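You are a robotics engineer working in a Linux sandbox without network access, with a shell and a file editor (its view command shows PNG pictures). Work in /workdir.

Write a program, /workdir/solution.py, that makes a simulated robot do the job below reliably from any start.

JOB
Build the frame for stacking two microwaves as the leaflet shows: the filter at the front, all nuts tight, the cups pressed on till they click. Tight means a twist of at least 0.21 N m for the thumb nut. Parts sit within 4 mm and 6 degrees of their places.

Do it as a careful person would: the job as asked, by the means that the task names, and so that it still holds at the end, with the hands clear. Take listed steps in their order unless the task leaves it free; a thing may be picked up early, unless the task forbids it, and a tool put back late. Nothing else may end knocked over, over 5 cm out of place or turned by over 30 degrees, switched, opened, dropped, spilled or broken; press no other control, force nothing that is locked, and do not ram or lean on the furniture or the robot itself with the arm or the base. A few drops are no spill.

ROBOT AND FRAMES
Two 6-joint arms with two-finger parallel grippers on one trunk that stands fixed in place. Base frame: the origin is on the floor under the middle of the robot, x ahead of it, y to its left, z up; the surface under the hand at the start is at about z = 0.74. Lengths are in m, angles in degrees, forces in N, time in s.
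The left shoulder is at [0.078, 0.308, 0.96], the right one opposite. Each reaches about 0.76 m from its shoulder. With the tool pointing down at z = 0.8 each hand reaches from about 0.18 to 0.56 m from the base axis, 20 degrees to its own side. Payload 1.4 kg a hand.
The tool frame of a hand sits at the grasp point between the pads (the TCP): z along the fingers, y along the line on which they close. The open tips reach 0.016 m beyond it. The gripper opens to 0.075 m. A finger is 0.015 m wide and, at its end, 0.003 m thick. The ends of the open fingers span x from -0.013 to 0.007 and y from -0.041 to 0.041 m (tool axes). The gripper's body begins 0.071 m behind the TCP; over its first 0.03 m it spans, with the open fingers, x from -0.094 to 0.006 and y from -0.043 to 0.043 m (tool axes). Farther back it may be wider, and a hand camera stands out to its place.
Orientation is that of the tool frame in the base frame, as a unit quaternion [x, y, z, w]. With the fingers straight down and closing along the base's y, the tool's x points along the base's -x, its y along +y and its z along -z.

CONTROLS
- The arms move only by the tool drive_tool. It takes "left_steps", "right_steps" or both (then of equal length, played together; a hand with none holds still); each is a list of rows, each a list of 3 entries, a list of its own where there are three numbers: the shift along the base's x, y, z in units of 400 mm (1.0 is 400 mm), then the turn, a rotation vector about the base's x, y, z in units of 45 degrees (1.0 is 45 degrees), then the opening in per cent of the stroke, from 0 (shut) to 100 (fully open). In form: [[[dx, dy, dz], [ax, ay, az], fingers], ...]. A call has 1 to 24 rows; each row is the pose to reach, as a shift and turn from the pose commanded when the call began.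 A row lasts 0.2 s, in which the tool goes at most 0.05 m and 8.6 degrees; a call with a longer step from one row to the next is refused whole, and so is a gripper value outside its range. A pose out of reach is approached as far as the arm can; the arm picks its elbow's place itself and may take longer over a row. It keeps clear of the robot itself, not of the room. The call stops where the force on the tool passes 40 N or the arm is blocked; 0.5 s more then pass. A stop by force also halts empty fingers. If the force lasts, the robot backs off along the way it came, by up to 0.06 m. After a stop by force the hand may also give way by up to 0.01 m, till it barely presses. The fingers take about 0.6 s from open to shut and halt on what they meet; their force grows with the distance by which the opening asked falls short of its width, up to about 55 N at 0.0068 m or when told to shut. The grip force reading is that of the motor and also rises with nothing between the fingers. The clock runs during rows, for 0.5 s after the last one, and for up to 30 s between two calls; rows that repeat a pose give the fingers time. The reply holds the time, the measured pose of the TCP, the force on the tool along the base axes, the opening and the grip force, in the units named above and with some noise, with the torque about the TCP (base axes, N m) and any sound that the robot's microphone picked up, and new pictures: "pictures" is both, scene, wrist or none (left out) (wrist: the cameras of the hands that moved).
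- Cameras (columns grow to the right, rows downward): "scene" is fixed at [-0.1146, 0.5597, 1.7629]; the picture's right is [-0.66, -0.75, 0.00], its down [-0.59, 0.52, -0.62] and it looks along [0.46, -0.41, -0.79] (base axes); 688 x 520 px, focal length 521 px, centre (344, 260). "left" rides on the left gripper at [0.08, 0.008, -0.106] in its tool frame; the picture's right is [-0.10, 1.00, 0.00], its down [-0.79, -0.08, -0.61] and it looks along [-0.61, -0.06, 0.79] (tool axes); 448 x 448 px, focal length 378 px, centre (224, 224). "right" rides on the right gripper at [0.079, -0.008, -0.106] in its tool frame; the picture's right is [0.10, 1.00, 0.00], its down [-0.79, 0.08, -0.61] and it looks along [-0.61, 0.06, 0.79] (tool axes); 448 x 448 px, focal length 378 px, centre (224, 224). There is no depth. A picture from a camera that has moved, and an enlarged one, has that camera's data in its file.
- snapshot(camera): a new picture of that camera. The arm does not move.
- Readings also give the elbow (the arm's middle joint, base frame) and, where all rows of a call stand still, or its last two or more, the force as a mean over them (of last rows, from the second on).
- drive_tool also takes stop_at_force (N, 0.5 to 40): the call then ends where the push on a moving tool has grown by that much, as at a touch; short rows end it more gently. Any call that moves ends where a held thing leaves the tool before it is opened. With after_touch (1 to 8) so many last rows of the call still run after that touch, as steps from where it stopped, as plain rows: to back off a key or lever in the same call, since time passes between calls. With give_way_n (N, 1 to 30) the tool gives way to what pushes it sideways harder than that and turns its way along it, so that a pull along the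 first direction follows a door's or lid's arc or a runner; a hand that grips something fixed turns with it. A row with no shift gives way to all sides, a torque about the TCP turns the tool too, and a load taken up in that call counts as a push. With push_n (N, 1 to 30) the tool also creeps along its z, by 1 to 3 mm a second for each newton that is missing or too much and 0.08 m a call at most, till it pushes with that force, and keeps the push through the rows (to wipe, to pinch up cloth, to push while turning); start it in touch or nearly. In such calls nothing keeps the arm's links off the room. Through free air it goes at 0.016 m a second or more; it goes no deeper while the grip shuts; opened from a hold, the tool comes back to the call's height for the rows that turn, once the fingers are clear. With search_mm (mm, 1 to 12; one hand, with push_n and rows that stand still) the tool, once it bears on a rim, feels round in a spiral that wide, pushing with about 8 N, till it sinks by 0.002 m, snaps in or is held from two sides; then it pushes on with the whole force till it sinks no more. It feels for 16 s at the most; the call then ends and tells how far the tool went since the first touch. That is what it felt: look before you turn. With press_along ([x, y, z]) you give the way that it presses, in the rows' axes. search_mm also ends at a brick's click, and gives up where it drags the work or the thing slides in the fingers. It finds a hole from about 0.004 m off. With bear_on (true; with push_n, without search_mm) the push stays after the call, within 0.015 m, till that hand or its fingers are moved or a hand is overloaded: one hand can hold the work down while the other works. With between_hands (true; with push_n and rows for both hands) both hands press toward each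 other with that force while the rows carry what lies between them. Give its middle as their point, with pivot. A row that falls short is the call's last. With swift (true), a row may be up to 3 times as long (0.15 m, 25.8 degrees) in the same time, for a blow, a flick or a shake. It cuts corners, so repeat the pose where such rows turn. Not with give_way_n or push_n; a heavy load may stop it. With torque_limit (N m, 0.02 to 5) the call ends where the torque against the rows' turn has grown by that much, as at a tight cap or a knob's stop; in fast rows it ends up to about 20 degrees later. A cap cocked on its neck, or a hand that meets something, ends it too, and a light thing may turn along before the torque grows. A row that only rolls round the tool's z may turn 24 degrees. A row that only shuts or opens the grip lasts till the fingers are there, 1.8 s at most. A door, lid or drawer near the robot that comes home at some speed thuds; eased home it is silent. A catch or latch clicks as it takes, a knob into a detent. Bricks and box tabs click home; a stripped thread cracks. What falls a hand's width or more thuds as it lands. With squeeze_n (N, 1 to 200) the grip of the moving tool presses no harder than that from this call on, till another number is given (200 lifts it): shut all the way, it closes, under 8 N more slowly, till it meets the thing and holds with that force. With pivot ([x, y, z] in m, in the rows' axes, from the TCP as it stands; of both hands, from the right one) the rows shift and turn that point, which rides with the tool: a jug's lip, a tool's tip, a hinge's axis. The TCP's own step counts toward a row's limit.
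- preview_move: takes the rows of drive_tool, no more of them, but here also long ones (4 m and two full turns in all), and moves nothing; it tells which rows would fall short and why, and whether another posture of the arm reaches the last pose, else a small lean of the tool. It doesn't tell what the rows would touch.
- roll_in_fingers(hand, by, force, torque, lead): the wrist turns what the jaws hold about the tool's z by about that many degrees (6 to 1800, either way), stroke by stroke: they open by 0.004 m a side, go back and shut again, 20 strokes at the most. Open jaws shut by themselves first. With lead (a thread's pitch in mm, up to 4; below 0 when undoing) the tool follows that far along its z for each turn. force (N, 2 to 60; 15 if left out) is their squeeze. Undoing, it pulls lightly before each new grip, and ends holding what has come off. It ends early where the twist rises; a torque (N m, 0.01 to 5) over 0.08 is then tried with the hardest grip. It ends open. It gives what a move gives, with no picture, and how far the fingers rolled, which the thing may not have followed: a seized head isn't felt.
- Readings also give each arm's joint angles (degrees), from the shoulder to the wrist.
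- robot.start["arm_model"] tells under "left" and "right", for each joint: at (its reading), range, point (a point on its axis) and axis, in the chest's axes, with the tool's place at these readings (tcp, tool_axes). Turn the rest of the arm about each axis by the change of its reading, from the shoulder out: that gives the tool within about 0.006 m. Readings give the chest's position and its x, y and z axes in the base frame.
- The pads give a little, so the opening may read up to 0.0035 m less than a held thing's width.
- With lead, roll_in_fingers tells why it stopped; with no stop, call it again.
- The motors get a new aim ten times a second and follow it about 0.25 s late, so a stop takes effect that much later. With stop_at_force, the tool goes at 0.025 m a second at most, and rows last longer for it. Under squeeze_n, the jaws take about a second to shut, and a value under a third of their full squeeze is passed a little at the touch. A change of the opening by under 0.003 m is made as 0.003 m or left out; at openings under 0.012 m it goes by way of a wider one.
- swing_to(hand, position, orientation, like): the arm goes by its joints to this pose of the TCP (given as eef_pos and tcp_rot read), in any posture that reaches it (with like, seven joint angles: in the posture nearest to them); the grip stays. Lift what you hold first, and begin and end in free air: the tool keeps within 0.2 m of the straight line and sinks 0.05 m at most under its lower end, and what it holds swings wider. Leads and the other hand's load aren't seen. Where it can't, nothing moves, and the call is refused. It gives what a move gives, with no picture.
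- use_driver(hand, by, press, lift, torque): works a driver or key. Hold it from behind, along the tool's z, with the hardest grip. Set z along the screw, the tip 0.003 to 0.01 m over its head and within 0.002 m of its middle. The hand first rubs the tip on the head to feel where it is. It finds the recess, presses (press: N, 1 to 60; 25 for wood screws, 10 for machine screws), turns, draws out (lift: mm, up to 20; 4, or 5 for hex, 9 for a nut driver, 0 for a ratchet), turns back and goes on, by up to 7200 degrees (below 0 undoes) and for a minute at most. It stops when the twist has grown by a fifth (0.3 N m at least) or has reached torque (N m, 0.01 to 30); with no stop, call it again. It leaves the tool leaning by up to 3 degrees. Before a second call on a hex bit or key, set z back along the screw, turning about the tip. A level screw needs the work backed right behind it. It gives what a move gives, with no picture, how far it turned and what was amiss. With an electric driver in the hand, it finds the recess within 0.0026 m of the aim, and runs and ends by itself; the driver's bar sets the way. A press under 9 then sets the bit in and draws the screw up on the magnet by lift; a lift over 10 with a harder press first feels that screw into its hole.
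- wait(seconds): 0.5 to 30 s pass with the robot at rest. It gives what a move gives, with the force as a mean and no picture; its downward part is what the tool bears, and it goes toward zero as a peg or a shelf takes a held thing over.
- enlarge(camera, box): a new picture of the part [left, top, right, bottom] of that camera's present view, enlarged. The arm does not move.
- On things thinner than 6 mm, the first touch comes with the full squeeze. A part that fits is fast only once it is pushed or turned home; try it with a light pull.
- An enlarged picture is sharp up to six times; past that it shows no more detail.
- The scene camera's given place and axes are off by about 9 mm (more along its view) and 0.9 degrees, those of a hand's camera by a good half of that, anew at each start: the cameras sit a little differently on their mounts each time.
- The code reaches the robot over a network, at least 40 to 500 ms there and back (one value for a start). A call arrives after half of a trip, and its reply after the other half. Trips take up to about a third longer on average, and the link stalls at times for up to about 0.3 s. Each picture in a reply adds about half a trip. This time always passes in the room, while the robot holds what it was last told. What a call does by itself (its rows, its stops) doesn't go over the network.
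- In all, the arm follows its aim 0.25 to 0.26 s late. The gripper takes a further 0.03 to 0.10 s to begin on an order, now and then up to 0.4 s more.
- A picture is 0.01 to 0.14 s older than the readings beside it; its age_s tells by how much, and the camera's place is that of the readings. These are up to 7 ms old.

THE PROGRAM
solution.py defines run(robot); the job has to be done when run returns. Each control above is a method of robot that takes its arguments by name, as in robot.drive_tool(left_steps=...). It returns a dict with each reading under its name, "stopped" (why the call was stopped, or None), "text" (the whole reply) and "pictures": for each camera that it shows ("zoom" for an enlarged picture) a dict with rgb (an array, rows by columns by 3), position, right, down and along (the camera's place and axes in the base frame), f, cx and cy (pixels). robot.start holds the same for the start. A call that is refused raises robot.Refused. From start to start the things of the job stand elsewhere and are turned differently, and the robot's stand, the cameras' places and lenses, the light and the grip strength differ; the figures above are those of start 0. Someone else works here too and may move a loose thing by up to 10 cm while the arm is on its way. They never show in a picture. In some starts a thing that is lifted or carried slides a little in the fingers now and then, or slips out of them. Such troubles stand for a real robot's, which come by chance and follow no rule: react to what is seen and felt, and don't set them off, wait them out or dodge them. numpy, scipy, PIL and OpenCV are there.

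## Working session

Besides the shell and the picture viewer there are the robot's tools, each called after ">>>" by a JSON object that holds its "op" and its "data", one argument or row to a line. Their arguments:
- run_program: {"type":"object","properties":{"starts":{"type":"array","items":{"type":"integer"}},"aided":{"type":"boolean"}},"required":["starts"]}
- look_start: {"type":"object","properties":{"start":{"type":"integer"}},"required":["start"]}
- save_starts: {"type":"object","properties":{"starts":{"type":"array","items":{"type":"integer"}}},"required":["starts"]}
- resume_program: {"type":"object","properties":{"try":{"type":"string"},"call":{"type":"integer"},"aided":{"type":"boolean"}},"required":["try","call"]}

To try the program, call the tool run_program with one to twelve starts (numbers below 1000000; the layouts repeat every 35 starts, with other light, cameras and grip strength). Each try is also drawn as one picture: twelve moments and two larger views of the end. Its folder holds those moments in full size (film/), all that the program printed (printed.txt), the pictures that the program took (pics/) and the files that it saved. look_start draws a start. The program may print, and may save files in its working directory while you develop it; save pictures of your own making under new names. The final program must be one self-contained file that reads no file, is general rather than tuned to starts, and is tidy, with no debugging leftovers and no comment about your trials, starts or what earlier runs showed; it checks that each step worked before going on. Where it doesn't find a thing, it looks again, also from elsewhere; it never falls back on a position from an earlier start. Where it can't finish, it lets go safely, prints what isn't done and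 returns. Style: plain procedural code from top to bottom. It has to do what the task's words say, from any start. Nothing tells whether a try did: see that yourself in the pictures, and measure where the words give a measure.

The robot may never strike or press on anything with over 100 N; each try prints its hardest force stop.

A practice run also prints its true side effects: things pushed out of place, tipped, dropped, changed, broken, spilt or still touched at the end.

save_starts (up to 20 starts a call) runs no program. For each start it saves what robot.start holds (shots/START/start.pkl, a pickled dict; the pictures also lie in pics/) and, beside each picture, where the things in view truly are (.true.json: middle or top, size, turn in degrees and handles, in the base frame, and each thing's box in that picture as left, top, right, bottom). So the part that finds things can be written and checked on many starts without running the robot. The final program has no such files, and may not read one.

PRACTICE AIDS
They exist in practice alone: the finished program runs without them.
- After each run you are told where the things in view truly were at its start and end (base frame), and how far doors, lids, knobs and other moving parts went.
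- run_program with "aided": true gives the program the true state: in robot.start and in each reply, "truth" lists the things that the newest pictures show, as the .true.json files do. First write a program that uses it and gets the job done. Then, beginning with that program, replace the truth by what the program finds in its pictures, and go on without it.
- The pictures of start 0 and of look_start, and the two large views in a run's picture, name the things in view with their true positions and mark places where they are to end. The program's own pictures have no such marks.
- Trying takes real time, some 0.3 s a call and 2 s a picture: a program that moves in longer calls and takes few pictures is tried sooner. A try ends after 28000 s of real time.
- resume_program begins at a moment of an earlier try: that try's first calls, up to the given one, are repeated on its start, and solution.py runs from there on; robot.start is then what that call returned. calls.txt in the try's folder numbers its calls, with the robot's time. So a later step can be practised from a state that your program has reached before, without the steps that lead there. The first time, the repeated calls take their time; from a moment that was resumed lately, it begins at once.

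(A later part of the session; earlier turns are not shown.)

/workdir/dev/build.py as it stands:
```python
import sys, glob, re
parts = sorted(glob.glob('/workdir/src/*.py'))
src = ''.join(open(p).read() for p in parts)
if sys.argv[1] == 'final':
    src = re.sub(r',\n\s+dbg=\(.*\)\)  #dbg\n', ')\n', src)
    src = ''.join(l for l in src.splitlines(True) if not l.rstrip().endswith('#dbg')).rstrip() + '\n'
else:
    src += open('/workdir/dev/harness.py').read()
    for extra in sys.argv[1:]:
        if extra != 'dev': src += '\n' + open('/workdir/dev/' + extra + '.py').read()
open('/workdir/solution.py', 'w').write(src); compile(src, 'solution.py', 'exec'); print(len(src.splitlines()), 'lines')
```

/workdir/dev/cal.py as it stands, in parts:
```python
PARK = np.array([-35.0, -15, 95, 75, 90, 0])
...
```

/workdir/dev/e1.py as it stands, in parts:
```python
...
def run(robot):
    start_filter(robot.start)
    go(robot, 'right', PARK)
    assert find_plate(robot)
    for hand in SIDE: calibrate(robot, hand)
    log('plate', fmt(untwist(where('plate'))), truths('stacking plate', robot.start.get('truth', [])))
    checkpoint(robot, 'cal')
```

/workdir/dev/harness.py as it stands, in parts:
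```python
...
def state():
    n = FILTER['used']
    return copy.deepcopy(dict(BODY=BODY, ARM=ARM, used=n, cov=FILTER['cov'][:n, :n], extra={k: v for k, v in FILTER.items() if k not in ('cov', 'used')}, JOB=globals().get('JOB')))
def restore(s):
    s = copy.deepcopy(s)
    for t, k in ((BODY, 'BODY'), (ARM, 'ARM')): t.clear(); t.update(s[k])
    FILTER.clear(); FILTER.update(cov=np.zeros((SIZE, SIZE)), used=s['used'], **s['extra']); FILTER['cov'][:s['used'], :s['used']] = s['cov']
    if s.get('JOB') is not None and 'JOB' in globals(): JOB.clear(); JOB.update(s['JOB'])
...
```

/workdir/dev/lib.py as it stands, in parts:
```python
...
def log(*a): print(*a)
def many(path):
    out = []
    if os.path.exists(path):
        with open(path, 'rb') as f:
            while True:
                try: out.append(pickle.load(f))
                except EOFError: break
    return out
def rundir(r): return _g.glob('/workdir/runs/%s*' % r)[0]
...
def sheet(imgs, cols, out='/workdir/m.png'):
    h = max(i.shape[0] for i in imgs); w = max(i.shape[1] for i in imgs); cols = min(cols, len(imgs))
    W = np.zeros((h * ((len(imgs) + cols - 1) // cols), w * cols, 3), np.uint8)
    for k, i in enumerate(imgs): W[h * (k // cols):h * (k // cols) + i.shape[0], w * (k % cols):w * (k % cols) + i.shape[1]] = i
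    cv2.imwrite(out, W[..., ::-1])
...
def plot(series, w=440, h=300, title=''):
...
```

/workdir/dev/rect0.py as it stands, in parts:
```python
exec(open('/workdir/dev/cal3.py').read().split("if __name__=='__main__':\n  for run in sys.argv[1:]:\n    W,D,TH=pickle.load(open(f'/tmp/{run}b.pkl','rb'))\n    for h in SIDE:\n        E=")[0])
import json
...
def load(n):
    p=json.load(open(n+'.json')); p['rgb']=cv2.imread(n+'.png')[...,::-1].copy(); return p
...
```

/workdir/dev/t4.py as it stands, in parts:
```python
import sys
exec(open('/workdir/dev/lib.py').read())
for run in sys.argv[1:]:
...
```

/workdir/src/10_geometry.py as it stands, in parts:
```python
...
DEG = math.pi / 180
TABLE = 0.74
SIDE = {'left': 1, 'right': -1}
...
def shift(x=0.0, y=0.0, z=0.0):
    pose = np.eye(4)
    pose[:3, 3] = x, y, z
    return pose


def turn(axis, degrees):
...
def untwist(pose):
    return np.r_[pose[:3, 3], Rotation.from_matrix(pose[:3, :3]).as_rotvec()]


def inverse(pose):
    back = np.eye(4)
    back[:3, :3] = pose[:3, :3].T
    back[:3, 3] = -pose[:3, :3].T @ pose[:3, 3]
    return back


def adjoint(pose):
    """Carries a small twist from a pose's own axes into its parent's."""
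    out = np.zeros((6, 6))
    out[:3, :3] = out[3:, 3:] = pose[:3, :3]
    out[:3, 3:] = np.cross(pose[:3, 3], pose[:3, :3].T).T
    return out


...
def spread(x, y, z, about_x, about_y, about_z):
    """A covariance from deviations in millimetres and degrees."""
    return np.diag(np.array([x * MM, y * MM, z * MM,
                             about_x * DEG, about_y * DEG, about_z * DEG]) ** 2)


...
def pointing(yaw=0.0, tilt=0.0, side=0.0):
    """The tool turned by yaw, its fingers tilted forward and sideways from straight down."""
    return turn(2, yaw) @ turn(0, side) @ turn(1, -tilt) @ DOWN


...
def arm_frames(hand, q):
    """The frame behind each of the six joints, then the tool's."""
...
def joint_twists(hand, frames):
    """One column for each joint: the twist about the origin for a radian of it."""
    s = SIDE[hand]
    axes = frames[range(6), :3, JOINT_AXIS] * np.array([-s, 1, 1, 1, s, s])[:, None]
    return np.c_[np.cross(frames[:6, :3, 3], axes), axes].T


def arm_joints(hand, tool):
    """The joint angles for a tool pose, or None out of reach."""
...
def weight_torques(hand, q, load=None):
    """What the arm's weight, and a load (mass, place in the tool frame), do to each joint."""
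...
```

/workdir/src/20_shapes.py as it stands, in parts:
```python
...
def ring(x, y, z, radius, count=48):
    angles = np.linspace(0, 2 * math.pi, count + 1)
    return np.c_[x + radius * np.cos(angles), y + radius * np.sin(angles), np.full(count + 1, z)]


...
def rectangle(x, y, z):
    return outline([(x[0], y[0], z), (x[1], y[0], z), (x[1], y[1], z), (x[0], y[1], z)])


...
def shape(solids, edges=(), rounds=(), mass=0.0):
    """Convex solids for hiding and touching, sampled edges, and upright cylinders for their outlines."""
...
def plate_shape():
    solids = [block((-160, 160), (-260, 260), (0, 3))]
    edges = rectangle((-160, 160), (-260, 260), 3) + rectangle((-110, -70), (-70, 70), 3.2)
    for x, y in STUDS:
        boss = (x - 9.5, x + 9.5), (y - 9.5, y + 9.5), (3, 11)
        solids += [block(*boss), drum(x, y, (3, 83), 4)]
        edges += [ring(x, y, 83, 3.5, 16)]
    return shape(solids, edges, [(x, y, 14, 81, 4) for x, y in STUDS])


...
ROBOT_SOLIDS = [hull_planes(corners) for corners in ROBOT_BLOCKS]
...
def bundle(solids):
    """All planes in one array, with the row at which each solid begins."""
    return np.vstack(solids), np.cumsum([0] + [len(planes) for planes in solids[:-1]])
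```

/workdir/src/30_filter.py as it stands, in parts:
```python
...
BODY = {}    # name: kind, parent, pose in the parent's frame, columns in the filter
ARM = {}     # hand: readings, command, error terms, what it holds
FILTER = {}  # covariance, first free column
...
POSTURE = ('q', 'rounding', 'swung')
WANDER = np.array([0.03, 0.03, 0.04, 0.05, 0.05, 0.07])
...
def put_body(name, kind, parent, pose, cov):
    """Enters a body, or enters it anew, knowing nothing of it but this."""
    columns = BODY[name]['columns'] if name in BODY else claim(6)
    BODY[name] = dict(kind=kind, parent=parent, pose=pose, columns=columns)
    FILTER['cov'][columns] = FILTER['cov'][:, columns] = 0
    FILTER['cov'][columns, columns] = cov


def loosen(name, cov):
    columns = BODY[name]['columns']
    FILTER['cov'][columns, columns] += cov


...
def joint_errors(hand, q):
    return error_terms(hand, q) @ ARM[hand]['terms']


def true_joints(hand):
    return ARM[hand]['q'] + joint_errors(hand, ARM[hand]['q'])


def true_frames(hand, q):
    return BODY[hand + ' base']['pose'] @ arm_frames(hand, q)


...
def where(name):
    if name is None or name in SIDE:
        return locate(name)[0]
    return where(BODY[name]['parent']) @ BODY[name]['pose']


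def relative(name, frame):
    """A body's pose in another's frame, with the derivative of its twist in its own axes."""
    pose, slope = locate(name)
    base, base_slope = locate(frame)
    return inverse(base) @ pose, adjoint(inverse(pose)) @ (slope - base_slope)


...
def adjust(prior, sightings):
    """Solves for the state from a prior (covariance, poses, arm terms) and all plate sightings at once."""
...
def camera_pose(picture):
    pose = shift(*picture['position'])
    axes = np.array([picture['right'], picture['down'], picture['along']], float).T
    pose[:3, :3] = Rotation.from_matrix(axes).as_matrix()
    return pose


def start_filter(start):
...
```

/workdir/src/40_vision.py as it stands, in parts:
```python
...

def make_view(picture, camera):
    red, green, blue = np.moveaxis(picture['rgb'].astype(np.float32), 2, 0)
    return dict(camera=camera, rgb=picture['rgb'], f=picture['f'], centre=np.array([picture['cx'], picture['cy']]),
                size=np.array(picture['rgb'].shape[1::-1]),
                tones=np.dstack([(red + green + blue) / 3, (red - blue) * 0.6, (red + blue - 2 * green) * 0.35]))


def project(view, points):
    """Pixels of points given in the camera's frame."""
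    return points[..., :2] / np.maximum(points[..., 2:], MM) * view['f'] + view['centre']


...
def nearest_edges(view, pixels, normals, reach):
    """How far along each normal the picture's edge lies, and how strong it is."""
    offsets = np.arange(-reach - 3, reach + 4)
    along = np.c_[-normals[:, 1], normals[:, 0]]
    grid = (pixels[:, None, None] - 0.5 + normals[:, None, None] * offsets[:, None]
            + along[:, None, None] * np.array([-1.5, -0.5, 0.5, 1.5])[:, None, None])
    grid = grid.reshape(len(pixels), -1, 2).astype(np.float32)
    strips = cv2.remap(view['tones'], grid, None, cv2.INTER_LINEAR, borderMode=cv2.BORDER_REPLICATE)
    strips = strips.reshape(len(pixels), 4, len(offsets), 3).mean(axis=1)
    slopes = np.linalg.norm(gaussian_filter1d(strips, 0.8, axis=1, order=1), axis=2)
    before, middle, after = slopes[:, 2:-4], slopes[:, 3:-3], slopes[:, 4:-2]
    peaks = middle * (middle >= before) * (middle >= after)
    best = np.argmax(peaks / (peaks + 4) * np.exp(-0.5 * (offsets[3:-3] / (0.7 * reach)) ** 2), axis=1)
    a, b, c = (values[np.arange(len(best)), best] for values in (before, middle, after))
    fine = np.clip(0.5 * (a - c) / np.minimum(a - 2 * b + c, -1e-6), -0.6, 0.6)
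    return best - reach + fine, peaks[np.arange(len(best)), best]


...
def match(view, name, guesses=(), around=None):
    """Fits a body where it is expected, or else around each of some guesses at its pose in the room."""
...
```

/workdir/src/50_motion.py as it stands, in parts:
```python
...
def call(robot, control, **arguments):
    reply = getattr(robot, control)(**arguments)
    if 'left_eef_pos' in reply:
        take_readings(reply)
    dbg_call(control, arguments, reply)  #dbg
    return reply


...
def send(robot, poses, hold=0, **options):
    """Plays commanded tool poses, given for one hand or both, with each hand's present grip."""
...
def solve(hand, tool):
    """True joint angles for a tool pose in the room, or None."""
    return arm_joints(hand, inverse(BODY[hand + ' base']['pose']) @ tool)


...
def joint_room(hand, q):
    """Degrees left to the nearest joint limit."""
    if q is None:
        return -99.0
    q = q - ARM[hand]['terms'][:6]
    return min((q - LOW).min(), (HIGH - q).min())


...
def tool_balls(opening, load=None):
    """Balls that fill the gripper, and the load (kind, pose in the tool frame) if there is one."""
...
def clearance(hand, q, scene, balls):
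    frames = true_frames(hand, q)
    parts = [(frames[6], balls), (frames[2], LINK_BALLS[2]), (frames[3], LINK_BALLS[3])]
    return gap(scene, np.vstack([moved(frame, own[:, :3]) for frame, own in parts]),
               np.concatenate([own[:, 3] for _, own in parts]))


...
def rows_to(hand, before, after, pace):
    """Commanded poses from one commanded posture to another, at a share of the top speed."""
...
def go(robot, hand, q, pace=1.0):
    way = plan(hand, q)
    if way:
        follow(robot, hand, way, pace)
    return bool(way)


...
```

```bash
cd /workdir
python3 - <<'EOF'
p='/workdir/src/40_vision.py'; s=open(p).read()
old=s[s.index("def make_view("):s.index("def project(")]
new='''def opponent(rgb):
    red, green, blue = np.moveaxis(rgb.astype(np.float32), 2, 0)
    return np.dstack([(red + green + blue) / 3, (red - blue) * 0.6, (red + blue - 2 * green) * 0.35])


def make_view(picture, camera):
    """Edges are found in the picture's tones, but placed in linear light, where blur does not shift them."""
    rgb = picture['rgb']
    return dict(camera=camera, rgb=rgb, f=picture['f'], centre=np.array([picture['cx'], picture['cy']]),
                size=np.array(rgb.shape[1::-1]), tones=opponent(rgb), light=opponent(((rgb + 14.0) / 269) ** 2.4))


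'''
s=s.replace(old,new)
s=s.replace("cv2.remap(view['tones'], grid","cv2.remap(view['light'], grid")
s=s.replace("""    peaks = middle * (middle >= before) * (middle >= after)
""","""    peaks = middle * (middle >= before) * (middle >= after) * 112 / strips[:, 3:-3, 0] ** 0.583
""")
open(p,'w').write(s)
EOF
python3 dev/t4.py 012_start2 012_start0 012_start3 | grep -v '^012'; python3 dev/t5.py
```

```text
left [-0.09  0.23 -0.68 -3.49 -1.51 -1.48  0.04  0.11  0.33  1.18 -0.07] cam (4.27 3.03 -5.31 | -0.06 0.62 0.18) base (-0.05 0.57 -3.86 | -0.18 -0.83 -0.00)
right [-0.35  0.19 -0.7  -1.73  0.34 -0.2   0.05  0.03  0.77  1.5  -0.09] cam (1.12 6.21 -4.75 | -0.68 0.66 0.33) base (0.07 -0.56 -2.88 | -0.10 -0.92 -0.01)
left [ 0.28  2.09 -1.97  3.62  1.98  1.03  0.    0.08  0.61  1.22 -0.07] cam (-0.92 -2.08 -5.38 | 0.70 -0.23 -0.16) base (-0.06 -0.01 -1.44 | -0.34 -1.26 -0.01)
right [ 0.    0.    0.    0.    0.    0.    0.04  0.1   0.47  0.9  -0.1 ] cam (0.00 0.00 0.00 | 0.00 0.00 0.00) base (0.00 0.00 0.00 | 0.00 -1.00 0.00)
left [ 0.25  0.08 -0.43 -2.33  1.25 -4.74  0.04  0.1   0.52  1.12 -0.12] cam (1.39 3.75 -0.21 | 0.00 0.29 0.45) base (0.08 -2.73 1.11 | -0.15 -0.30 -0.00)
right [ 0.3   0.48 -1.42 -1.43  1.43  0.63  0.03  0.1   0.6   1.05 -0.09] cam (0.43 -0.15 -10.50 | -0.06 0.18 0.13) base (-0.10 2.56 -1.93 | 0.02 -0.78 0.00)
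012_start2 left near_out -0.23(0.17) far_out -0.29(0.17) slant_near -0.41(0.33) slant_far 0.32(0.35) lab_a -0.03(0.02) lab_b 0.12(0.06) lab_x -0.12(0.12) lab_z 0.63(0.32) stud_r -0.08(0.02) stud_xy -0.00(0.15) tip_z -0.38(0.33) tip_r -0.05(0.02) rms 0.29
012_start2 right near_out -0.33(0.20) far_out -0.36(0.21) slant_near -0.86(0.35) slant_far -0.09(0.36) lab_a 0.20(0.02) lab_b 0.17(0.06) lab_x -0.26(0.15) lab_z 0.33(0.33) stud_r -0.10(0.02) stud_xy 0.03(0.18) tip_z -0.32(0.33) tip_r -0.06(0.02) rms 0.28
012_start0 left near_out -0.40(0.29) far_out -0.39(0.29) slant_near -0.69(0.52) slant_far 0.55(0.45) lab_a -0.02(0.03) lab_b 0.08(0.09) lab_x 0.00(0.21) lab_z 0.88(0.42) stud_r -0.12(0.04) stud_xy -0.26(0.26) tip_z -0.63(0.43) tip_r -0.02(0.04) rms 0.27
012_start3 left near_out -0.27(0.21) far_out -0.32(0.22) slant_near -0.42(0.35) slant_far -0.13(0.37) lab_a -0.03(0.02) lab_b 0.07(0.06) lab_x -0.13(0.16) lab_z 0.80(0.33) stud_r -0.06(0.02) stud_xy -0.24(0.19) tip_z 0.04(0.32) tip_r -0.10(0.02) rms 0.23
012_start3 right near_out -0.44(0.34) far_out -0.56(0.34) slant_near -0.76(0.76) slant_far 0.67(0.51) lab_a 0.10(0.03) lab_b 0.11(0.10) lab_x -0.11(0.24) lab_z 0.49(0.47) stud_r -0.06(0.05) stud_xy -0.03(0.30) tip_z -0.27(0.55) tip_r -0.08(0.05) rms 0.30
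```

```bash
cd /workdir
python3 - <<'EOF'
p='/workdir/src/20_shapes.py'; s=open(p).read()
s=s.replace("rectangle((-160, 160), (-260, 260), 3) + rectangle((-110, -70), (-70, 70), 3.2)","rectangle((-159.7, 159.7), (-259.7, 259.7), 2.7) + rectangle((-110, -70), (-70, 70), 3.4)")
s=s.replace("ring(x, y, 83, 3.5, 16)","ring(x, y, 82.7, 3.45, 16)").replace("(x, y, 14, 81, 4)","(x, y, 14, 81, 3.9)")
open(p,'w').write(s)
EOF
cat > dev/t6.py <<'EOF'
exec(open('/workdir/dev/lib.py').read())
for s in (0,1):
    start,D=pickle.load(open('runs/006_start%d/cal.pkl'%s,'rb')); start_filter(start)
    t=[t for t in json.load(open('shots/%d/pics/000_scene.true.json'%s))['things'] if t['name']=='stacking plate'][0]
    put_body('plate','plate',None,shift(*t['centre'][:2],TABLE)@turn(2,t['yaw']+90),spread(5,5,.01,.001,.001,1))
    prior=(FILTER['cov'].copy(),{n:b['pose'] for n,b in BODY.items()},{h:a['terms'].copy() for h,a in ARM.items()}); S=[]; out=[]
    for d in D:
        h=d['h']; a=ARM[h]; q=np.array(d['q']); read=camera_pose(d['pic'])@inverse(a['mount'])
        a.update(swung=float(np.clip(a['swung']+(q[0]-a['q'][0])/.14,-1,1)),q=q,rounding=inverse(arm_frames(h,q)[6])@read)
        loosen(h+' camera',spread(.3,.3,.3,.1,.1,.1))
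        f=match(make_view(d['pic'],h+' camera'),'plate'); out.append('%.2f'%f['support'] if f else '-')
        if f and f['support']>0.8: S.append((h,{k:a[k] for k in POSTURE},f)); adjust(prior,S)
    print(' '.join(out)); pickle.dump((state(),prior,S,None),open('/tmp/006_start%d.pkl'%s,'wb'))
EOF
python3 dev/t6.py;  python3 dev/t4.py 012_start2 012_start0 012_start3 011_start0 2>&1 | tail -3 | cut -c1-200
```

```text
    prior=FILTER['prior']
          ~~~~~~^^^^^^^^^
KeyError: 'prior'Traceback (most recent call last):
  File "/workdir/dev/t6.py", line 3, in <module>
    start,D=pickle.load(open('runs/006_start%d/cal.pkl'%s,'rb')); start_filter(start)
                                                                  ~~~~~~~~~~~~^^^^^^^
  File "<string>", line 519, in start_filter
  File "<string>", line 484, in take_readings
KeyError: 'left_joint angles'
```

```bash
cd /workdir; wc -l src/*
sed -i "s/start_filter(start)/start_filter(pickle.load(open('shots\/%d\/start.pkl'%s,'rb')))/" dev/t6.py
sed -i "s/prior=FILTER\['prior'\]/prior=FILTER.get('prior') or (FILTER['cov'].copy(),{n:b['pose'] for n,b in BODY.items()},{h:a['terms'].copy() for h,a in ARM.items()})/" dev/t4.py
python3 dev/t6.py;  python3 dev/t4.py 011_start0 2>&1 | tail -3 | cut -c1-200
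cat > dev/t7.py <<'EOF'
exec(open('/workdir/dev/lib.py').read())
DATA=[]
for run in ('012_start2','012_start0','012_start3','011_start0','006_start0','006_start1'):
    st,prior,S,V=pickle.load(open('/tmp/%s.pkl'%run,'rb')); restore(st)
    for hand in SIDE:
        rows=[]; prev=None; sw=np.zeros(6)
        for h,a,f in S:
            if h!=hand: continue
            ARM[h].update(a); pose,slope=relative('plate',h+' camera'); q=a['q']
            C=np.linalg.inv(f['information']+np.linalg.inv(spread(30,30,30,9,9,9))); y=untwist(inverse(pose)@f['pose'])+C@f['pull']
            Jq=slope[:,ARM[h]['columns']][:,:6]; y=y+Jq@(joint_errors(h,q)-ARM[h]['terms'][:6])
            if prev is not None: sw=np.clip(sw+(q-prev)/0.2,-1,1)
            prev=q; F=true_frames(h,true_joints(h)); A=adjoint(inverse(where('plate')))
            rows.append(dict(h=h,q=q,y=y,C=C,Jq=Jq,tau=weight_torques(h,q),sw=sw.copy(),G=[-A@adjoint(x) for x in F],fixed=np.c_[Jq*3,slope[:,BODY[h+' camera']['columns']]*([.005]*3+[.015]*3),slope[:,BODY['plate']['columns']]*([.01]*3+[.015]*3)],F=F))
        if len(rows)>8: DATA.append((run,hand,rows))
pickle.dump(DATA,open('/tmp/data.pkl','wb')); print([(r,h,len(x)) for r,h,x in DATA])
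EOF
python3 dev/t7.py
cat > dev/t8.py <<'EOF'
exec(open('/workdir/dev/lib.py').read())
DATA=pickle.load(open('/tmp/data.pkl','rb'))
from scipy.linalg import block_diag
FE={}
for j in range(6):
    FE['tau%d'%j]=lambda r,j=j: r['Jq'][:,j:j+1]*r['tau'][j]*[1,.1,.15,.6,1.2,1][j]
    FE['back%d'%j]=lambda r,j=j: r['Jq'][:,j:j+1]*r['sw'][j]*0.1
    FE['gain%d'%j]=lambda r,j=j: r['Jq'][:,j:j+1]*(r['q'][j]-[20,30,70,70,90,0][j])*DEG*0.5
    FE['sin%d'%j]=lambda r,j=j: r['Jq'][:,j:j+1]*np.array([np.sin(r['q'][j]*DEG),np.cos(r['q'][j]*DEG)])*0.5
    FE['sin2_%d'%j]=lambda r,j=j: r['Jq'][:,j:j+1]*np.array([np.sin(2*r['q'][j]*DEG),np.cos(2*r['q'][j]*DEG)])*0.2
    FE['pos%d'%j]=lambda r,j=j: r['G'][j][:,:3]*0.001
    FE['rot%d'%j]=lambda r,j=j: r['G'][j][:,3:]*0.2*DEG
for j in (3,4):
    for t in (0.02,0.1,0.3): FE['step%d_%g'%(j,t)]=lambda r,j=j,t=t: r['Jq'][:,j:j+1]*np.tanh(r['tau'][j]/t)*0.15
FE['tilt5']=lambda r: r['Jq'][:,5:6]*r['F'][6][2,:2]*0.3
def score(keys,wander=WANDER,scale=1,show=False):
    tot=[]
    for run,h,rows in DATA:
        X=np.vstack([np.hstack([r['fixed']]+[FE[k](r) for k in keys]) for r in rows]); y=np.concatenate([r['y'] for r in rows])
        Cs=[r['C']*scale+(r['Jq']*wander**2)@r['Jq'].T for r in rows]; L=[np.linalg.inv(np.linalg.cholesky(c)) for c in Cs]
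        W=block_diag(*L); X=W@X; y=W@y; w=np.ones(len(y))
        for it in range(3):
            H=(X.T*w)@X+np.eye(X.shape[1]); x=np.linalg.solve(H,(X.T*w)@y); c2=((y-X@x)**2).reshape(-1,6).sum(1); w=np.repeat(16/(10+c2),6)
        tot.append(16*np.log(1+c2/10).sum()+x@x+np.linalg.slogdet(H)[1]-2*np.log(np.diag(W)).sum())
        if show: print(run,h,'chi2 med %.1f'%np.median(c2),np.round(x[18:],1))
    return np.array(tot)
if __name__=='__main__':
    keys=['tau1','tau2','tau3','tau4','back0']; base=score(keys,show=True)
    for it in range(6):
        R=sorted(((score(keys+[k])-base).sum(),k) for k in FE if k not in keys); print([(k,round(v)) for v,k in R[:7]])
        if R[0][0]>-5: break
        keys.append(R[0][1]); new=score(keys); print(keys[-1],np.round(new-base)); base=new
    score(keys,show=True); print(keys)
EOF
python3 dev/t8.py
```

```text
  158 src/10_geometry.py
  180 src/20_shapes.py
  188 src/30_filter.py
  232 src/40_vision.py
  172 src/50_motion.py
  930 total
0.96 1.00 0.95 0.95 0.94 0.90 0.86 0.97 0.94 0.99 0.67 0.82 0.88 0.75 0.95 0.88 0.77 0.96 0.72 1.00 0.92 0.96 0.92 0.93 0.92 0.95 0.78 1.00 0.78 0.96 0.84 - 0.96 0.97 1.00 0.81 1.00 0.99 0.99 0.81 0.76 0.97 0.89 0.93 1.00 0.95 0.78 1.00 0.97 0.85 0.90 1.00
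0.95 0.85 0.80 1.00 1.00 1.00 0.98 0.98 0.92 0.85 0.84 1.00 0.71 1.00 0.85 0.98 0.69 0.86 0.90 0.19 0.98 0.91 - 0.80 1.00 0.94 0.91 0.65 0.97 0.95 1.00 0.93 0.88 1.00 0.88 0.90 0.84 0.86 0.88 0.99 1.00 0.92 0.96 1.00 0.99 0.95 0.84 0.77 0.86 1.00 0.94 1.00
011_start0 1.00/1.7 1.00/0.9 0.95/2.0 0.99/1.5 0.97/1.0 0.82/2.0 0.70/0.5 0.89/2.6 0.97/1.7 0.98/2.3 0.99/1.2 0.97/1.7 0.97/1.3 0.59/0.9 0.82/1.1 0.94/1.8 1.00/2.3 0.92/2.0 0.87/1.5 4s
left [ 0.36  0.94 -0.25  2.29  1.8   1.17  0.03  0.11  0.73  0.64 -0.09] cam (-0.72 -0.50 -7.99 | 0.79 -0.18 -0.15) base (0.01 1.99 -1.35 | 0.06 -1.33 -0.00)
right [ 0.08  1.07 -0.64  2.31 -0.8   2.37  0.03  0.11  0.61  0.95 -0.16] cam (1.89 -3.62 10.70 | -0.03 0.16 0.12) base (0.05 -2.04 -0.79 | -0.23 -1.12 -0.00)
[('012_start2', 'left', 73), ('012_start2', 'right', 71), ('012_start0', 'left', 23), ('012_start3', 'left', 71), ('012_start3', 'right', 12), ('011_start0', 'left', 9), ('006_start0', 'left', 22), ('006_start0', 'right', 21), ('006_start1', 'left', 20), ('006_start1', 'right', 24)]
012_start2 left chi2 med 2.8 [ 0.3  0.2  0.8  0.9 -0.7]
012_start2 right chi2 med 2.4 [ 0.5 -0.3  1.6  1.1 -1. ]
012_start0 left chi2 med 2.3 [ 0.1  0.2  0.6  0.4 -0.6]
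012_start3 left chi2 med 2.4 [ 0.2  0.8  0.7  0.4 -1. ]
012_start3 right chi2 med 0.7 [ 0.1  0.1  1.4  0.2 -1. ]
011_start0 left chi2 med 2.4 [-0.2 -0.1  1.6  0.3 -0.8]
006_start0 left chi2 med 2.5 [ 0.6  0.3  1.2  0.8 -0.7]
006_start0 right chi2 med 3.7 [ 0.5 -0.6  0.9  1.1 -1.3]
006_start1 left chi2 med 2.8 [ 0.7  0.4  1.1  0.6 -0.9]
006_start1 right chi2 med 2.6 [ 0.5 -0.5  1.4  1.5 -1.3]
[('step3_0.3', -23), ('step3_0.1', -14), ('step4_0.1', -3), ('back5', -3), ('sin2_3', -2), ('pos4', -1), ('step4_0.3', 0)]
step3_0.3 [-9. -2.  0. -6. -0. -0. -2. -1.  0. -3.]
[('step4_0.1', -3), ('back5', -2), ('sin2_3', -2), ('step4_0.3', 0), ('sin3', 0), ('tau0', 0), ('tau5', 0)]
012_start2 left chi2 med 2.5 [ 0.3  0.5 -0.2  0.8 -0.7  1.8]
012_start2 right chi2 med 2.4 [ 0.5 -0.1  1.   1.1 -1.   1. ]
012_start0 left chi2 med 2.3 [ 0.1  0.2  0.6  0.4 -0.6  0. ]
012_start3 left chi2 med 2.5 [ 0.2  0.6  0.1  0.3 -1.   1.2]
012_start3 right chi2 med 0.6 [ 0.1  0.   1.1  0.2 -1.1  0.7]
011_start0 left chi2 med 2.2 [-0.2 -0.1  1.3  0.3 -0.8  0.7]
006_start0 left chi2 med 2.4 [ 0.6  0.2  0.5  0.8 -0.7  1.3]
006_start0 right chi2 med 3.8 [ 0.5 -0.7  0.3  1.1 -1.3  1.1]
006_start1 left chi2 med 2.9 [ 0.7  0.3  0.9  0.6 -0.9  0.4]
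006_start1 right chi2 med 2.0 [ 0.5 -0.6  0.8  1.4 -1.3  1.2]
['tau1', 'tau2', 'tau3', 'tau4', 'back0', 'step3_0.3']
```

```bash
cd /workdir
cat > dev/t9.py <<'EOF'
exec(open('/workdir/dev/lib.py').read())
imgs=[]
for run,h in (('012_start2','left'),('012_start2','right'),('012_start3','left')):
    C=many(rundir(run)+'/calls.pkl'); R=[]; prev=None
    for a,b in zip(C[:-1],C[1:]):
        if a['control']=='drive_tool' and h+'_steps' in a['args'] and b['control']=='wait':
            qc=arm_joints(h,a['arms'][h]['command']); q1=arm_joints(h,a['arms'][h]['read']); q=arm_joints(h,b['arms'][h]['read'])
            if prev is not None: R.append((q-prev,q-qc,weight_torques(h,q),q-q1,q))
            prev=q
    dq,e,tau,creep,q=map(np.array,zip(*R))
    print(run,h,len(R),'creep rms',creep.std(0))
    for j in range(6):
        m=np.abs(dq[:,j])>0.25; X=np.c_[np.ones(m.sum()),np.sign(dq[m,j]),tau[m,j]-tau[m,j].mean(),np.sign(dq[m,j])*(np.abs(tau[m,j])-np.abs(tau[m,j]).mean())]
        x=np.linalg.solve(X.T@X+1e-3*np.eye(4),X.T@e[m,j]); print('  j%d n%d'%(j,m.sum()),'c,sign,tau,sign*tau',np.round(x,3),'res %.3f'%(e[m,j]-X@x).std(),'tau %.2f..%.2f'%(tau[:,j].min(),tau[:,j].max()))
    if h=='left' and run=='012_start2': imgs=[plot([(np.arcsinh(dq[:,j]/0.3),e[:,j])],title='j%d e vs asinh(dq/.3)'%j) for j in range(6)]
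sheet(imgs,3)
EOF
python3 dev/t9.py
```

```text
012_start2 left 72 creep rms [0.0178 0.0365 0.0393 0.0349 0.0205 0.0265]
  j0 n37 c,sign,tau,sign*tau [-4.065 -0.383  0.     0.   ] res 4.959 tau 0.00..0.00
  j1 n39 c,sign,tau,sign*tau [-4.504  2.37   0.479 -1.749] res 6.381 tau 2.14..10.47
  j2 n49 c,sign,tau,sign*tau [ 3.066  3.228  0.766 13.011] res 8.391 tau 4.39..5.38
  j3 n44 c,sign,tau,sign*tau [ -0.45    2.404  -7.129 -28.692] res 6.026 tau -0.55..0.58
  j4 n30 c,sign,tau,sign*tau [ -2.704  -0.643 -11.918   2.501] res 4.533 tau -0.13..0.16
  j5 n49 c,sign,tau,sign*tau [-8.045  1.41   0.     0.   ] res 7.307 tau -0.00..0.00
012_start2 right 71 creep rms [0.0238 0.0366 0.0445 0.0266 0.0288 0.0288]
  j0 n35 c,sign,tau,sign*tau [-3.946 -0.277  0.     0.   ] res 5.148 tau 0.00..0.00
  j1 n38 c,sign,tau,sign*tau [-4.316  2.586  0.278 -1.863] res 6.296 tau 2.34..10.96
  j2 n49 c,sign,tau,sign*tau [ 4.358  2.731  2.169 15.014] res 8.432 tau 4.33..5.22
  j3 n41 c,sign,tau,sign*tau [ -0.198   2.779  -4.662 -29.65 ] res 6.164 tau -0.58..0.52
  j4 n30 c,sign,tau,sign*tau [ -3.341  -0.781 -20.274  -2.741] res 5.397 tau -0.14..0.16
  j5 n46 c,sign,tau,sign*tau [-7.821  1.419  0.    -0.   ] res 7.183 tau -0.00..0.00
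012_start3 left 73 creep rms [0.0151 0.0277 0.028  0.0259 0.013  0.0264]
  j0 n51 c,sign,tau,sign*tau [-5.318  0.568  0.     0.   ] res 5.636 tau 0.00..0.00
  j1 n45 c,sign,tau,sign*tau [-2.995 -1.152  0.435  0.236] res 2.704 tau 0.09..10.87
  j2 n52 c,sign,tau,sign*tau [ 2.74  -0.55   1.134 -1.474] res 2.726 tau 4.29..5.35
  j3 n44 c,sign,tau,sign*tau [-1.326 -0.366  1.055 -3.272] res 2.038 tau -0.63..0.62
  j4 n42 c,sign,tau,sign*tau [ -4.218   0.483 -24.393  24.037] res 4.536 tau -0.17..0.20
  j5 n52 c,sign,tau,sign*tau [-6.816  1.032 -0.     0.   ] res 6.499 tau -0.00..0.00
```

View /workdir/m.png

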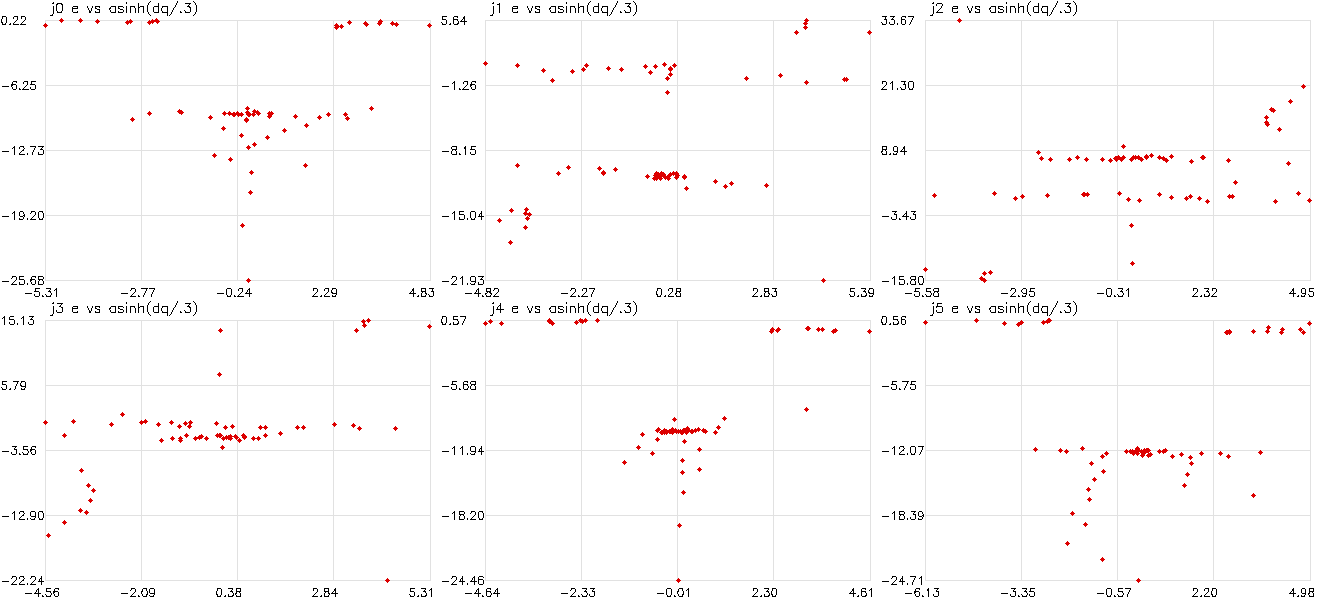

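```bash
cd /workdir; grep REPLY runs/012_start[23]/log.txt | cut -c1-420 | head -5
cat > dev/e3.py <<'EOF'
def run(robot):
    start_filter(robot.start); h = 'left'
    go(robot, 'right', PARK)
    rng = np.random.default_rng(0)
    def raw(q, hold=1, pace=1):
        send(robot, {h: rows_to(h, arm_joints(h, ARM[h]['command']), q, pace)}, hold); call(robot, 'wait', seconds=0.5)
    for p, yaw, tilt in (((0.3, 0.23, 0.9), 0, 0), ((0.58, 0.23, 0.9), 0, 30), ((0.45, 0.05, 0.9), -80, 10)):
        q0 = arm_joints(h, shift(*p) @ pointing(yaw, tilt)); log(q0); raw(q0); q = q0.copy()
        for i in range(36):
            if i % 3 == 0: d = rng.choice([-1, 1], 6) * (i % 2 * 0.5 + 0.5)
            q = q + (d * rng.uniform(0, 1, 6) * [.4, 1.2, .6, .5, .6, .5] if i % 9 else (q0 - q) + rng.normal(size=6) * 2)
            raw(q)
    T = shift(0.4, 0.25, 0.92) @ pointing(0, 10)
    for k in range(3):
        T = T @ shift(0.003, 0.002, 0)
        r = call(robot, 'swing_to', hand=h, position=T[:3, 3].tolist(), orientation=Rotation.from_matrix(T[:3, :3]).as_quat().tolist()); ARM[h]['command'] = T
        log('swing', ARM[h]['q'] - arm_joints(h, T)); q = arm_joints(h, T)
        for a in (3, 0, -3, 0): raw(q + a); log('  after', a, ARM[h]['q'] - q - a)
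    # boundary of the body as the controller sees it
    def ok(T):
        b = ARM[h]['command']; rows = [[((X[:3, 3] - b[:3, 3]) / 0.4).tolist(), (untwist(X @ inverse(b))[3:] / (45 * DEG)).tolist(), 100] for X in T]
        return call(robot, 'preview_move', left_steps=rows)['text']
    for y, z, yaw, tilt in ((0.0, 0.785, -90, 0), (0.0, 0.785, -90, 20), (0.2, 0.785, -90, 0), (0.2, 0.80, 0, 0), (0.23, 0.80, 0, 45), (0.55, 0.77, 60, 0), (0.0, 0.85, -90, 0)):
        xs = np.arange(0.42, 0.13, -0.0125)
        Ts = [shift(x, y, z) @ pointing(yaw, tilt) for x in xs]
        own = [clearance(h, arm_joints(h, X), bundle(ROBOT_SOLIDS), tool_balls(0.075)) if joint_room(h, arm_joints(h, X)) > -50 else -9 for X in Ts]
        log('preview', y, z, yaw, tilt, ok(Ts)[:700], np.round(np.array(own) * 1000), np.round([joint_room(h, arm_joints(h, X)) for X in Ts]))
EOF
python3 dev/build.py cal e3
```

```text
runs/012_start2/log.txt:[72 70s]   REPLY drive_tool None ['left hand out of reach, approached as far as the arm can: row 2 (row 2: joint 4 at its end (1 is at the shoulder); short by 0.026 m and 8.0 degrees)']
runs/012_start2/log.txt:[99 93s]   REPLY drive_tool None ["left hand out of reach, approached as far as the arm can: row 1 (row 1: the arm would meet the robot's body; short by 0.022 m and 6.0 degrees)"]
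runs/012_start2/log.txt:[102 95s]   REPLY drive_tool None ["left hand out of reach, approached as far as the arm can: row 1 (row 1: the arm would meet the robot's body; short by 0.016 m and 5.0 degrees)"]
runs/012_start2/log.txt:[117 108s]   REPLY drive_tool None ['left hand out of reach, approached as far as the arm can: row 1 (row 1: joint 4 at its end (1 is at the shoulder); short by 0.005 m and 1.0 degrees)']
runs/012_start2/log.txt:[120 110s]   REPLY drive_tool None ['left hand out of reach, approached as far as the arm can: row 1 (row 1: joint 4 at its end (1 is at the shoulder); short by 0.012 m and 4.0 degrees)']
1043 lines
```

>>> {"op": "run_program", "data": {
  "starts": [1]
}}

```text
start 1: the program ran to its end; ended at 279 s after 257 calls; force stops 0; side effects: none; picture: runs/013_start1/film.png
truly, at the start (base frame, m): stacking plate middle [0.438, 0.003, 0.781], turned -86.0 degrees; air filter middle [0.215, 0.063, 0.772], turned -95.0 degrees; short vent panel middle [0.492, 0.398, 0.772], turned -2.0 degrees; top rail middle [0.497, 0.322, 0.768], turned -92.0 degrees; rear stop middle [0.77, 0.434, 0.764], turned 3.0 degrees; corner pillar middle [0.219, 0.579, 0.765], turned -117.0 degrees; corner pillar middle [0.315, 0.467, 0.773], turned 24.0 degrees; long vent panel middle [0.662, -0.039, 0.772], turned -92.0 degrees; short vent panel middle [0.466, -0.396, 0.772], turned -2.0 degrees; top rail middle [0.478, -0.321, 0.768], turned -92.0 degrees; rear stop middle [0.222, -0.556, 0.764], turned -29.0 degrees; corner pillar middle [0.489, -0.636, 0.765], turned -14.0 degrees; corner pillar middle [0.311, -0.641, 0.765], turned -34.0 degrees; thumb nut middle [0.298, 0.537, 0.755], turned -90.0 degrees; foot cup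 middle [0.442, 0.543, 0.757], turned 24.0 degrees; thumb nut middle [0.369, 0.555, 0.755], turned 13.0 degrees
truly, at the end (base frame, m): stacking plate middle [0.438, 0.003, 0.781], turned -86.0 degrees; air filter middle [0.215, 0.063, 0.772], turned -95.0 degrees; short vent panel middle [0.492, 0.398, 0.772], turned -2.0 degrees; top rail middle [0.497, 0.322, 0.768], turned -92.0 degrees; rear stop middle [0.77, 0.434, 0.764], turned 3.0 degrees; corner pillar middle [0.219, 0.579, 0.765], turned -117.0 degrees; corner pillar middle [0.315, 0.467, 0.773], turned 24.0 degrees; long vent panel middle [0.662, -0.039, 0.772], turned -92.0 degrees; short vent panel middle [0.466, -0.396, 0.772], turned -2.0 degrees; top rail middle [0.478, -0.321, 0.768], turned -92.0 degrees; rear stop middle [0.222, -0.556, 0.764], turned -29.0 degrees; corner pillar middle [0.489, -0.636, 0.765], turned -14.0 degrees; corner pillar middle [0.311, -0.641, 0.765], turned -34.0 degrees; thumb nut middle [0.298, 0.537, 0.755], turned -90.0 degrees; foot cup middle [0.442, 0.543, 0.757], turned 24.0 degrees; thumb nut middle [0.369, 0.555, 0.755], turned 13.0 degrees
```

```bash
cd /workdir; cut -c1-900 runs/013_start1/log.txt | sed 's/  */ /g'; sed -i "s/for run,h in (.*):/for run,h in (('013','left'),):/; s/run=='012_start2'/True/; s/np.abs(dq\[:,j\])>0.25/np.abs(dq[:,j])>0.12/" dev/t9.py; python3 dev/t9.py
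```

```text
[1 2s] [ 13.8462 7.3554 115.2628 57.3818 90. 13.8462]
[75 83s] [ 8.384 40.8989 69.5259 39.841 94.1808 7.2737]
[149 164s] [ 33.9481 46.646 56.2905 70.0869 82.818 -45.6135]
[224 248s] swing [ 0.1239 0.8686 -0.6302 0.3715 -0.0463 -0.2594]
[226 251s] after 3 [-0.3761 -0.4314 -0.4302 -0.3285 -0.2463 -0.5594]
[228 253s] after 0 [0.0239 0.5686 0.5698 0.2715 0.3537 0.1406]
[230 255s] after -3 [0.3239 0.3686 0.6698 0.3715 0.4537 0.2406]
[232 258s] after 0 [-0.0761 -0.6314 -0.3302 -0.1285 -0.1463 -0.0594]
[233 259s] swing [ 0.0817 0.0293 -0.4076 0.0941 -0.1019 0.1947]
[235 261s] after 3 [-0.3183 -0.9707 0.4924 -0.6059 -0.3019 -0.5053]
[237 263s] after 0 [-0.0183 0.9293 0.2924 0.1941 0.4981 0.0947]
[239 266s] after -3 [ 0.0817 0.5293 -0.2076 0.1941 0.2981 0.1947]
[241 268s] after 0 [-0.2183 0.0293 -0.9076 -0.1059 -0.1019 -0.3053]
[242 269s] swing [-0.0558 0.5862 -0.7727 0.208 -0.1567 -0.0467]
[244 271s] after 3 [-0.4558 -0.3138 -0.5727 -0.292 -0.4567 -0.5467]
[246 274s] after 0 [-0.0558 0.5862 0.4273 0.108 0.2433 0.1533]
[248 276s] after -3 [0.0442 0.4862 0.3273 0.308 0.3433 0.0533]
[250 278s] after 0 [ 0.1442 -0.5138 -0.4727 -0.192 -0.1567 0.0533]
[251 278s] preview 0.0 0.785 -90 0 left hand would fall short: row 17, 18, 19, 20, 21, 22, 23, 24 (row 17: the arm would meet the robot's body; short by 0.008 m and 0.0 degrees; no clear posture reaches the last pose from here) [ 96. 91. 88. 87. 89. 95. 101. 94. 87. 80. 73. 62. 49. 37. 24. 12. -1. -13. -19. -20. -26. -26. -26. -26.] [25. 28. 30. 32. 34. 36. 37. 39. 40. 41. 42. 43. 44. 45. 46. 47. 48. 48. 49. 50. 50. 51. 51. 51.]
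[252 278s] preview 0.0 0.785 -90 20 left hand would fall short: row 17, 18, 19, 20, 21, 22, 23, 24 (row 17: the arm would meet the robot's body; short by 0.008 m and 0.0 degrees; no clear posture reaches the last pose from here) [105. 112. 112. 103. 94. 85. 79. 81. 74. 66. 59. 53. 49. 36. 24. 11. -1. -14. -26. -32. -32. -36. -36. -38.] [50. 52. 54. 56. 58. 59. 61. 63. 64. 65. 62. 60. 58. 56. 54. 52. 50. 48. 47. 45. 44. 43. 42. 41.]
[253 278s] preview 0.2 0.785 -90 0 left hand would fall short: row 17, 18, 19, 20, 21, 22, 23, 24 (row 17: the arm would meet the robot's body; short by 0.008 m and 0.0 degrees; no clear posture reaches the last pose from here) [132. 123. 113. 104. 94. 94. 96. 93. 80. 73. 70. 59. 49. 37. 24. 12. -1. -13. -19. -20. -26. -26. -26. -26.] [47. 48. 50. 51. 52. 54. 54. 51. 48. 45. 43. 40. 37. 35. 33. 30. 28. 26. 24. 22. 21. 19. 18. 16.]
[254 278s] preview 0.2 0.8 0 0 left hand would fall short: row 22, 23, 24 (row 22: the arm would meet the robot's body; short by 0.014 m and 0.0 degrees; no clear posture reaches the last pose from here) [126. 133. 137. 124. 112. 99. 87. 74. 62. 49. 37. 24. 13. 13. 13. 12. 12. 12. 12. 12. 11. -1. -13. -26.] [40. 42. 43. 45. 46. 48. 49. 50. 52. 52. 49. 46. 43. 40. 37. 35. 32. 30. 27. 25. 23. 20. 18. 16.]
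[255 278s] preview 0.23 0.8 0 45 left hand would fall short: row 9, 10, 11, 12, 13, 14, 15, 16, 17, 18, 19, 20, 21, 22, 23, 24 (row 9: the arm would meet the robot's body; short by 0.003 m and 0.0 degrees; no clear posture reaches the last pose from here) [ 58. 48. 37. 30. 30. 24. 13. 1. -10. -22. -33. -43. -47. -48. -50. -53. -55. -57. -58. -56. -53. -48. -44. -41.] [30. 28. 25. 22. 19. 17. 14. 11. 9. 7. 4. 2. 0. -2. -3. -4. -5. -6. -6. -5. -4. -3. -1. 1.]
[256 278s] preview 0.55 0.77 60 0 every row is in reach [108. 101. 94. 94. 100. 106. 105. 97. 94. 88. 75. 63. 50. 38. 25. 24. 17. 17. 17. 17. 17. 17. 17. 17.] [33. 35. 37. 39. 41. 43. 44. 46. 47. 48. 50. 51. 52. 53. 54. 55. 56. 56. 56. 54. 53. 51. 50. 49.]
[257 278s] preview 0.0 0.85 -90 0 left hand would fall short: row 19, 20, 21, 22, 23, 24 (row 19: the arm would meet the robot's body; short by 0.014 m and 0.0 degrees; no clear posture reaches the last pose from here) [ 89. 83. 91. 100. 105. 97. 90. 82. 75. 67. 60. 53. 46. 36. 23. 11. 1. -7. -14. -22. -28. -28. -29. -29.] [13. 16. 19. 21. 23. 24. 26. 27. 28. 30. 31. 32. 32. 33. 34. 35. 35. 36. 36. 37. 37. 37. 38. 38.]
013 left 122 creep rms [0.0226 0.046  0.0744 0.0704 0.0388 0.0296]
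  j0 n62 c,sign,tau,sign*tau [ 0.008 -0.149  0.     0.   ] res 0.158 tau 0.00..0.00
  j1 n70 c,sign,tau,sign*tau [ 0.06  -0.558  0.041 -0.03 ] res 0.393 tau 5.34..11.44
  j2 n80 c,sign,tau,sign*tau [-0.069 -0.161 -0.14  -0.041] res 0.407 tau 4.46..5.84
  j3 n89 c,sign,tau,sign*tau [ 0.059 -0.08   0.197 -0.133] res 0.306 tau -0.08..0.78
  j4 n63 c,sign,tau,sign*tau [ 0.091 -0.218  1.479 -0.039] res 0.178 tau -0.04..0.08
  j5 n72 c,sign,tau,sign*tau [ 0.056 -0.138  0.    -0.   ] res 0.186 tau -0.00..0.00
```

View /workdir/m.png

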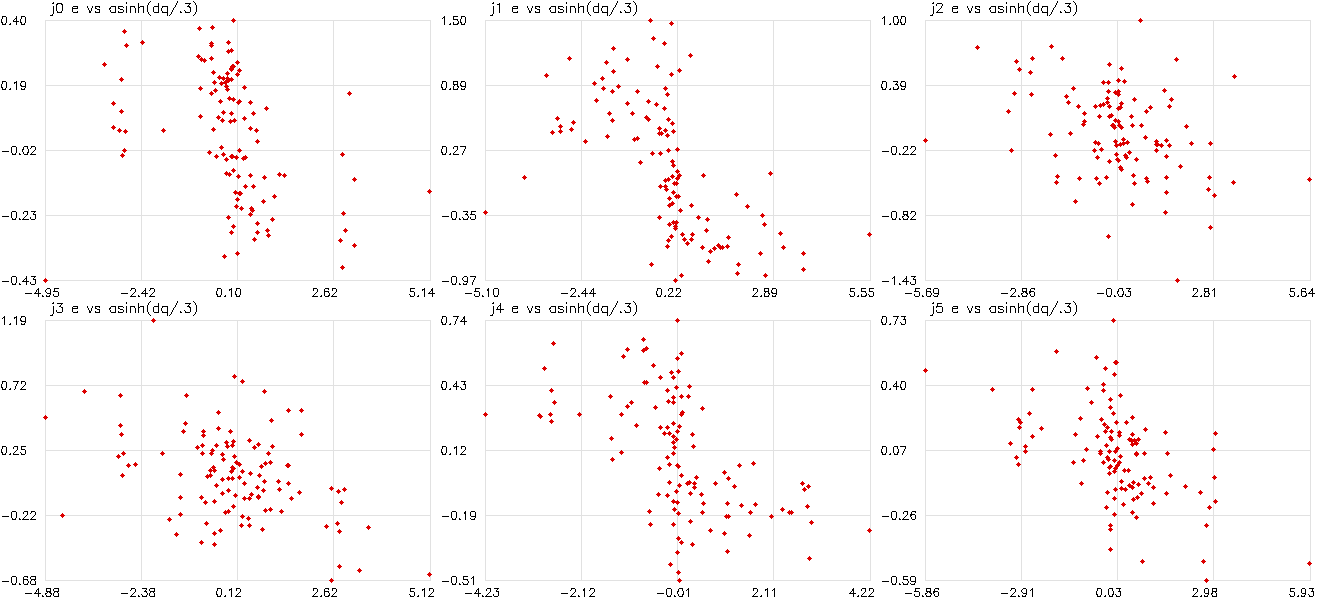

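```bash
cd /workdir
cat > dev/t10.py <<'EOF'
exec(open('/workdir/dev/lib.py').read())
h='left'; C=many(rundir('013')+'/calls.pkl'); R=[]
for a,b in zip(C[:-1],C[1:]):
    if a['control']=='drive_tool' and h+'_steps' in a['args'] and b['control']=='wait':
        A=b['arms'][h]; R.append((arm_joints(h,A['command']),arm_joints(h,A['read']),A['command'],A['read'],A['force'],A['torque'],A['q']))
imgs=[]
s=slice(39,73); qc=np.array([r[0] for r in R[s]]); q=np.array([r[1] for r in R[s]]); t=np.arange(len(q))
for j in range(6): imgs.append(plot([(t,qc[:,j],1),(t,q[:,j],1)],title='j%d cmd red, read blue'%j))
sheet(imgs,3)
# force reading vs joint error
E=[];TAU=[]
for r in R[:111]:
    F=arm_frames(h,r[1]); p=F[6][:3,3]; w=np.r_[r[4],np.array(r[5])+np.cross(p,r[4])]
    TAU.append(joint_twists(h,F).T@w); E.append(r[1]-r[0])
E=np.array(E);TAU=np.array(TAU)
for j in range(6):
    X=np.c_[np.ones(len(E)),TAU[:,j]]; x=np.linalg.lstsq(X,E[:,j],rcond=None)[0]; print(j,'e = %.3f + %.3f deg/Nm'%tuple(x),'res %.3f of %.3f'%((E[:,j]-X@x).std(),E[:,j].std()),'tau sd %.3f'%TAU[:,j].std())
EOF
python3 dev/t10.py
```

```text
0 e = 0.043 + 0.332 deg/Nm res 0.181 of 0.197 tau sd 0.233
1 e = 0.093 + 0.054 deg/Nm res 0.643 of 0.644 tau sd 0.342
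2 e = -0.062 + 0.197 deg/Nm res 0.369 of 0.390 tau sd 0.635
3 e = 0.087 + 0.049 deg/Nm res 0.311 of 0.313 tau sd 0.533
4 e = 0.098 + 0.449 deg/Nm res 0.285 of 0.287 tau sd 0.089
5 e = 0.066 + 1.113 deg/Nm res 0.211 of 0.221 tau sd 0.058
```

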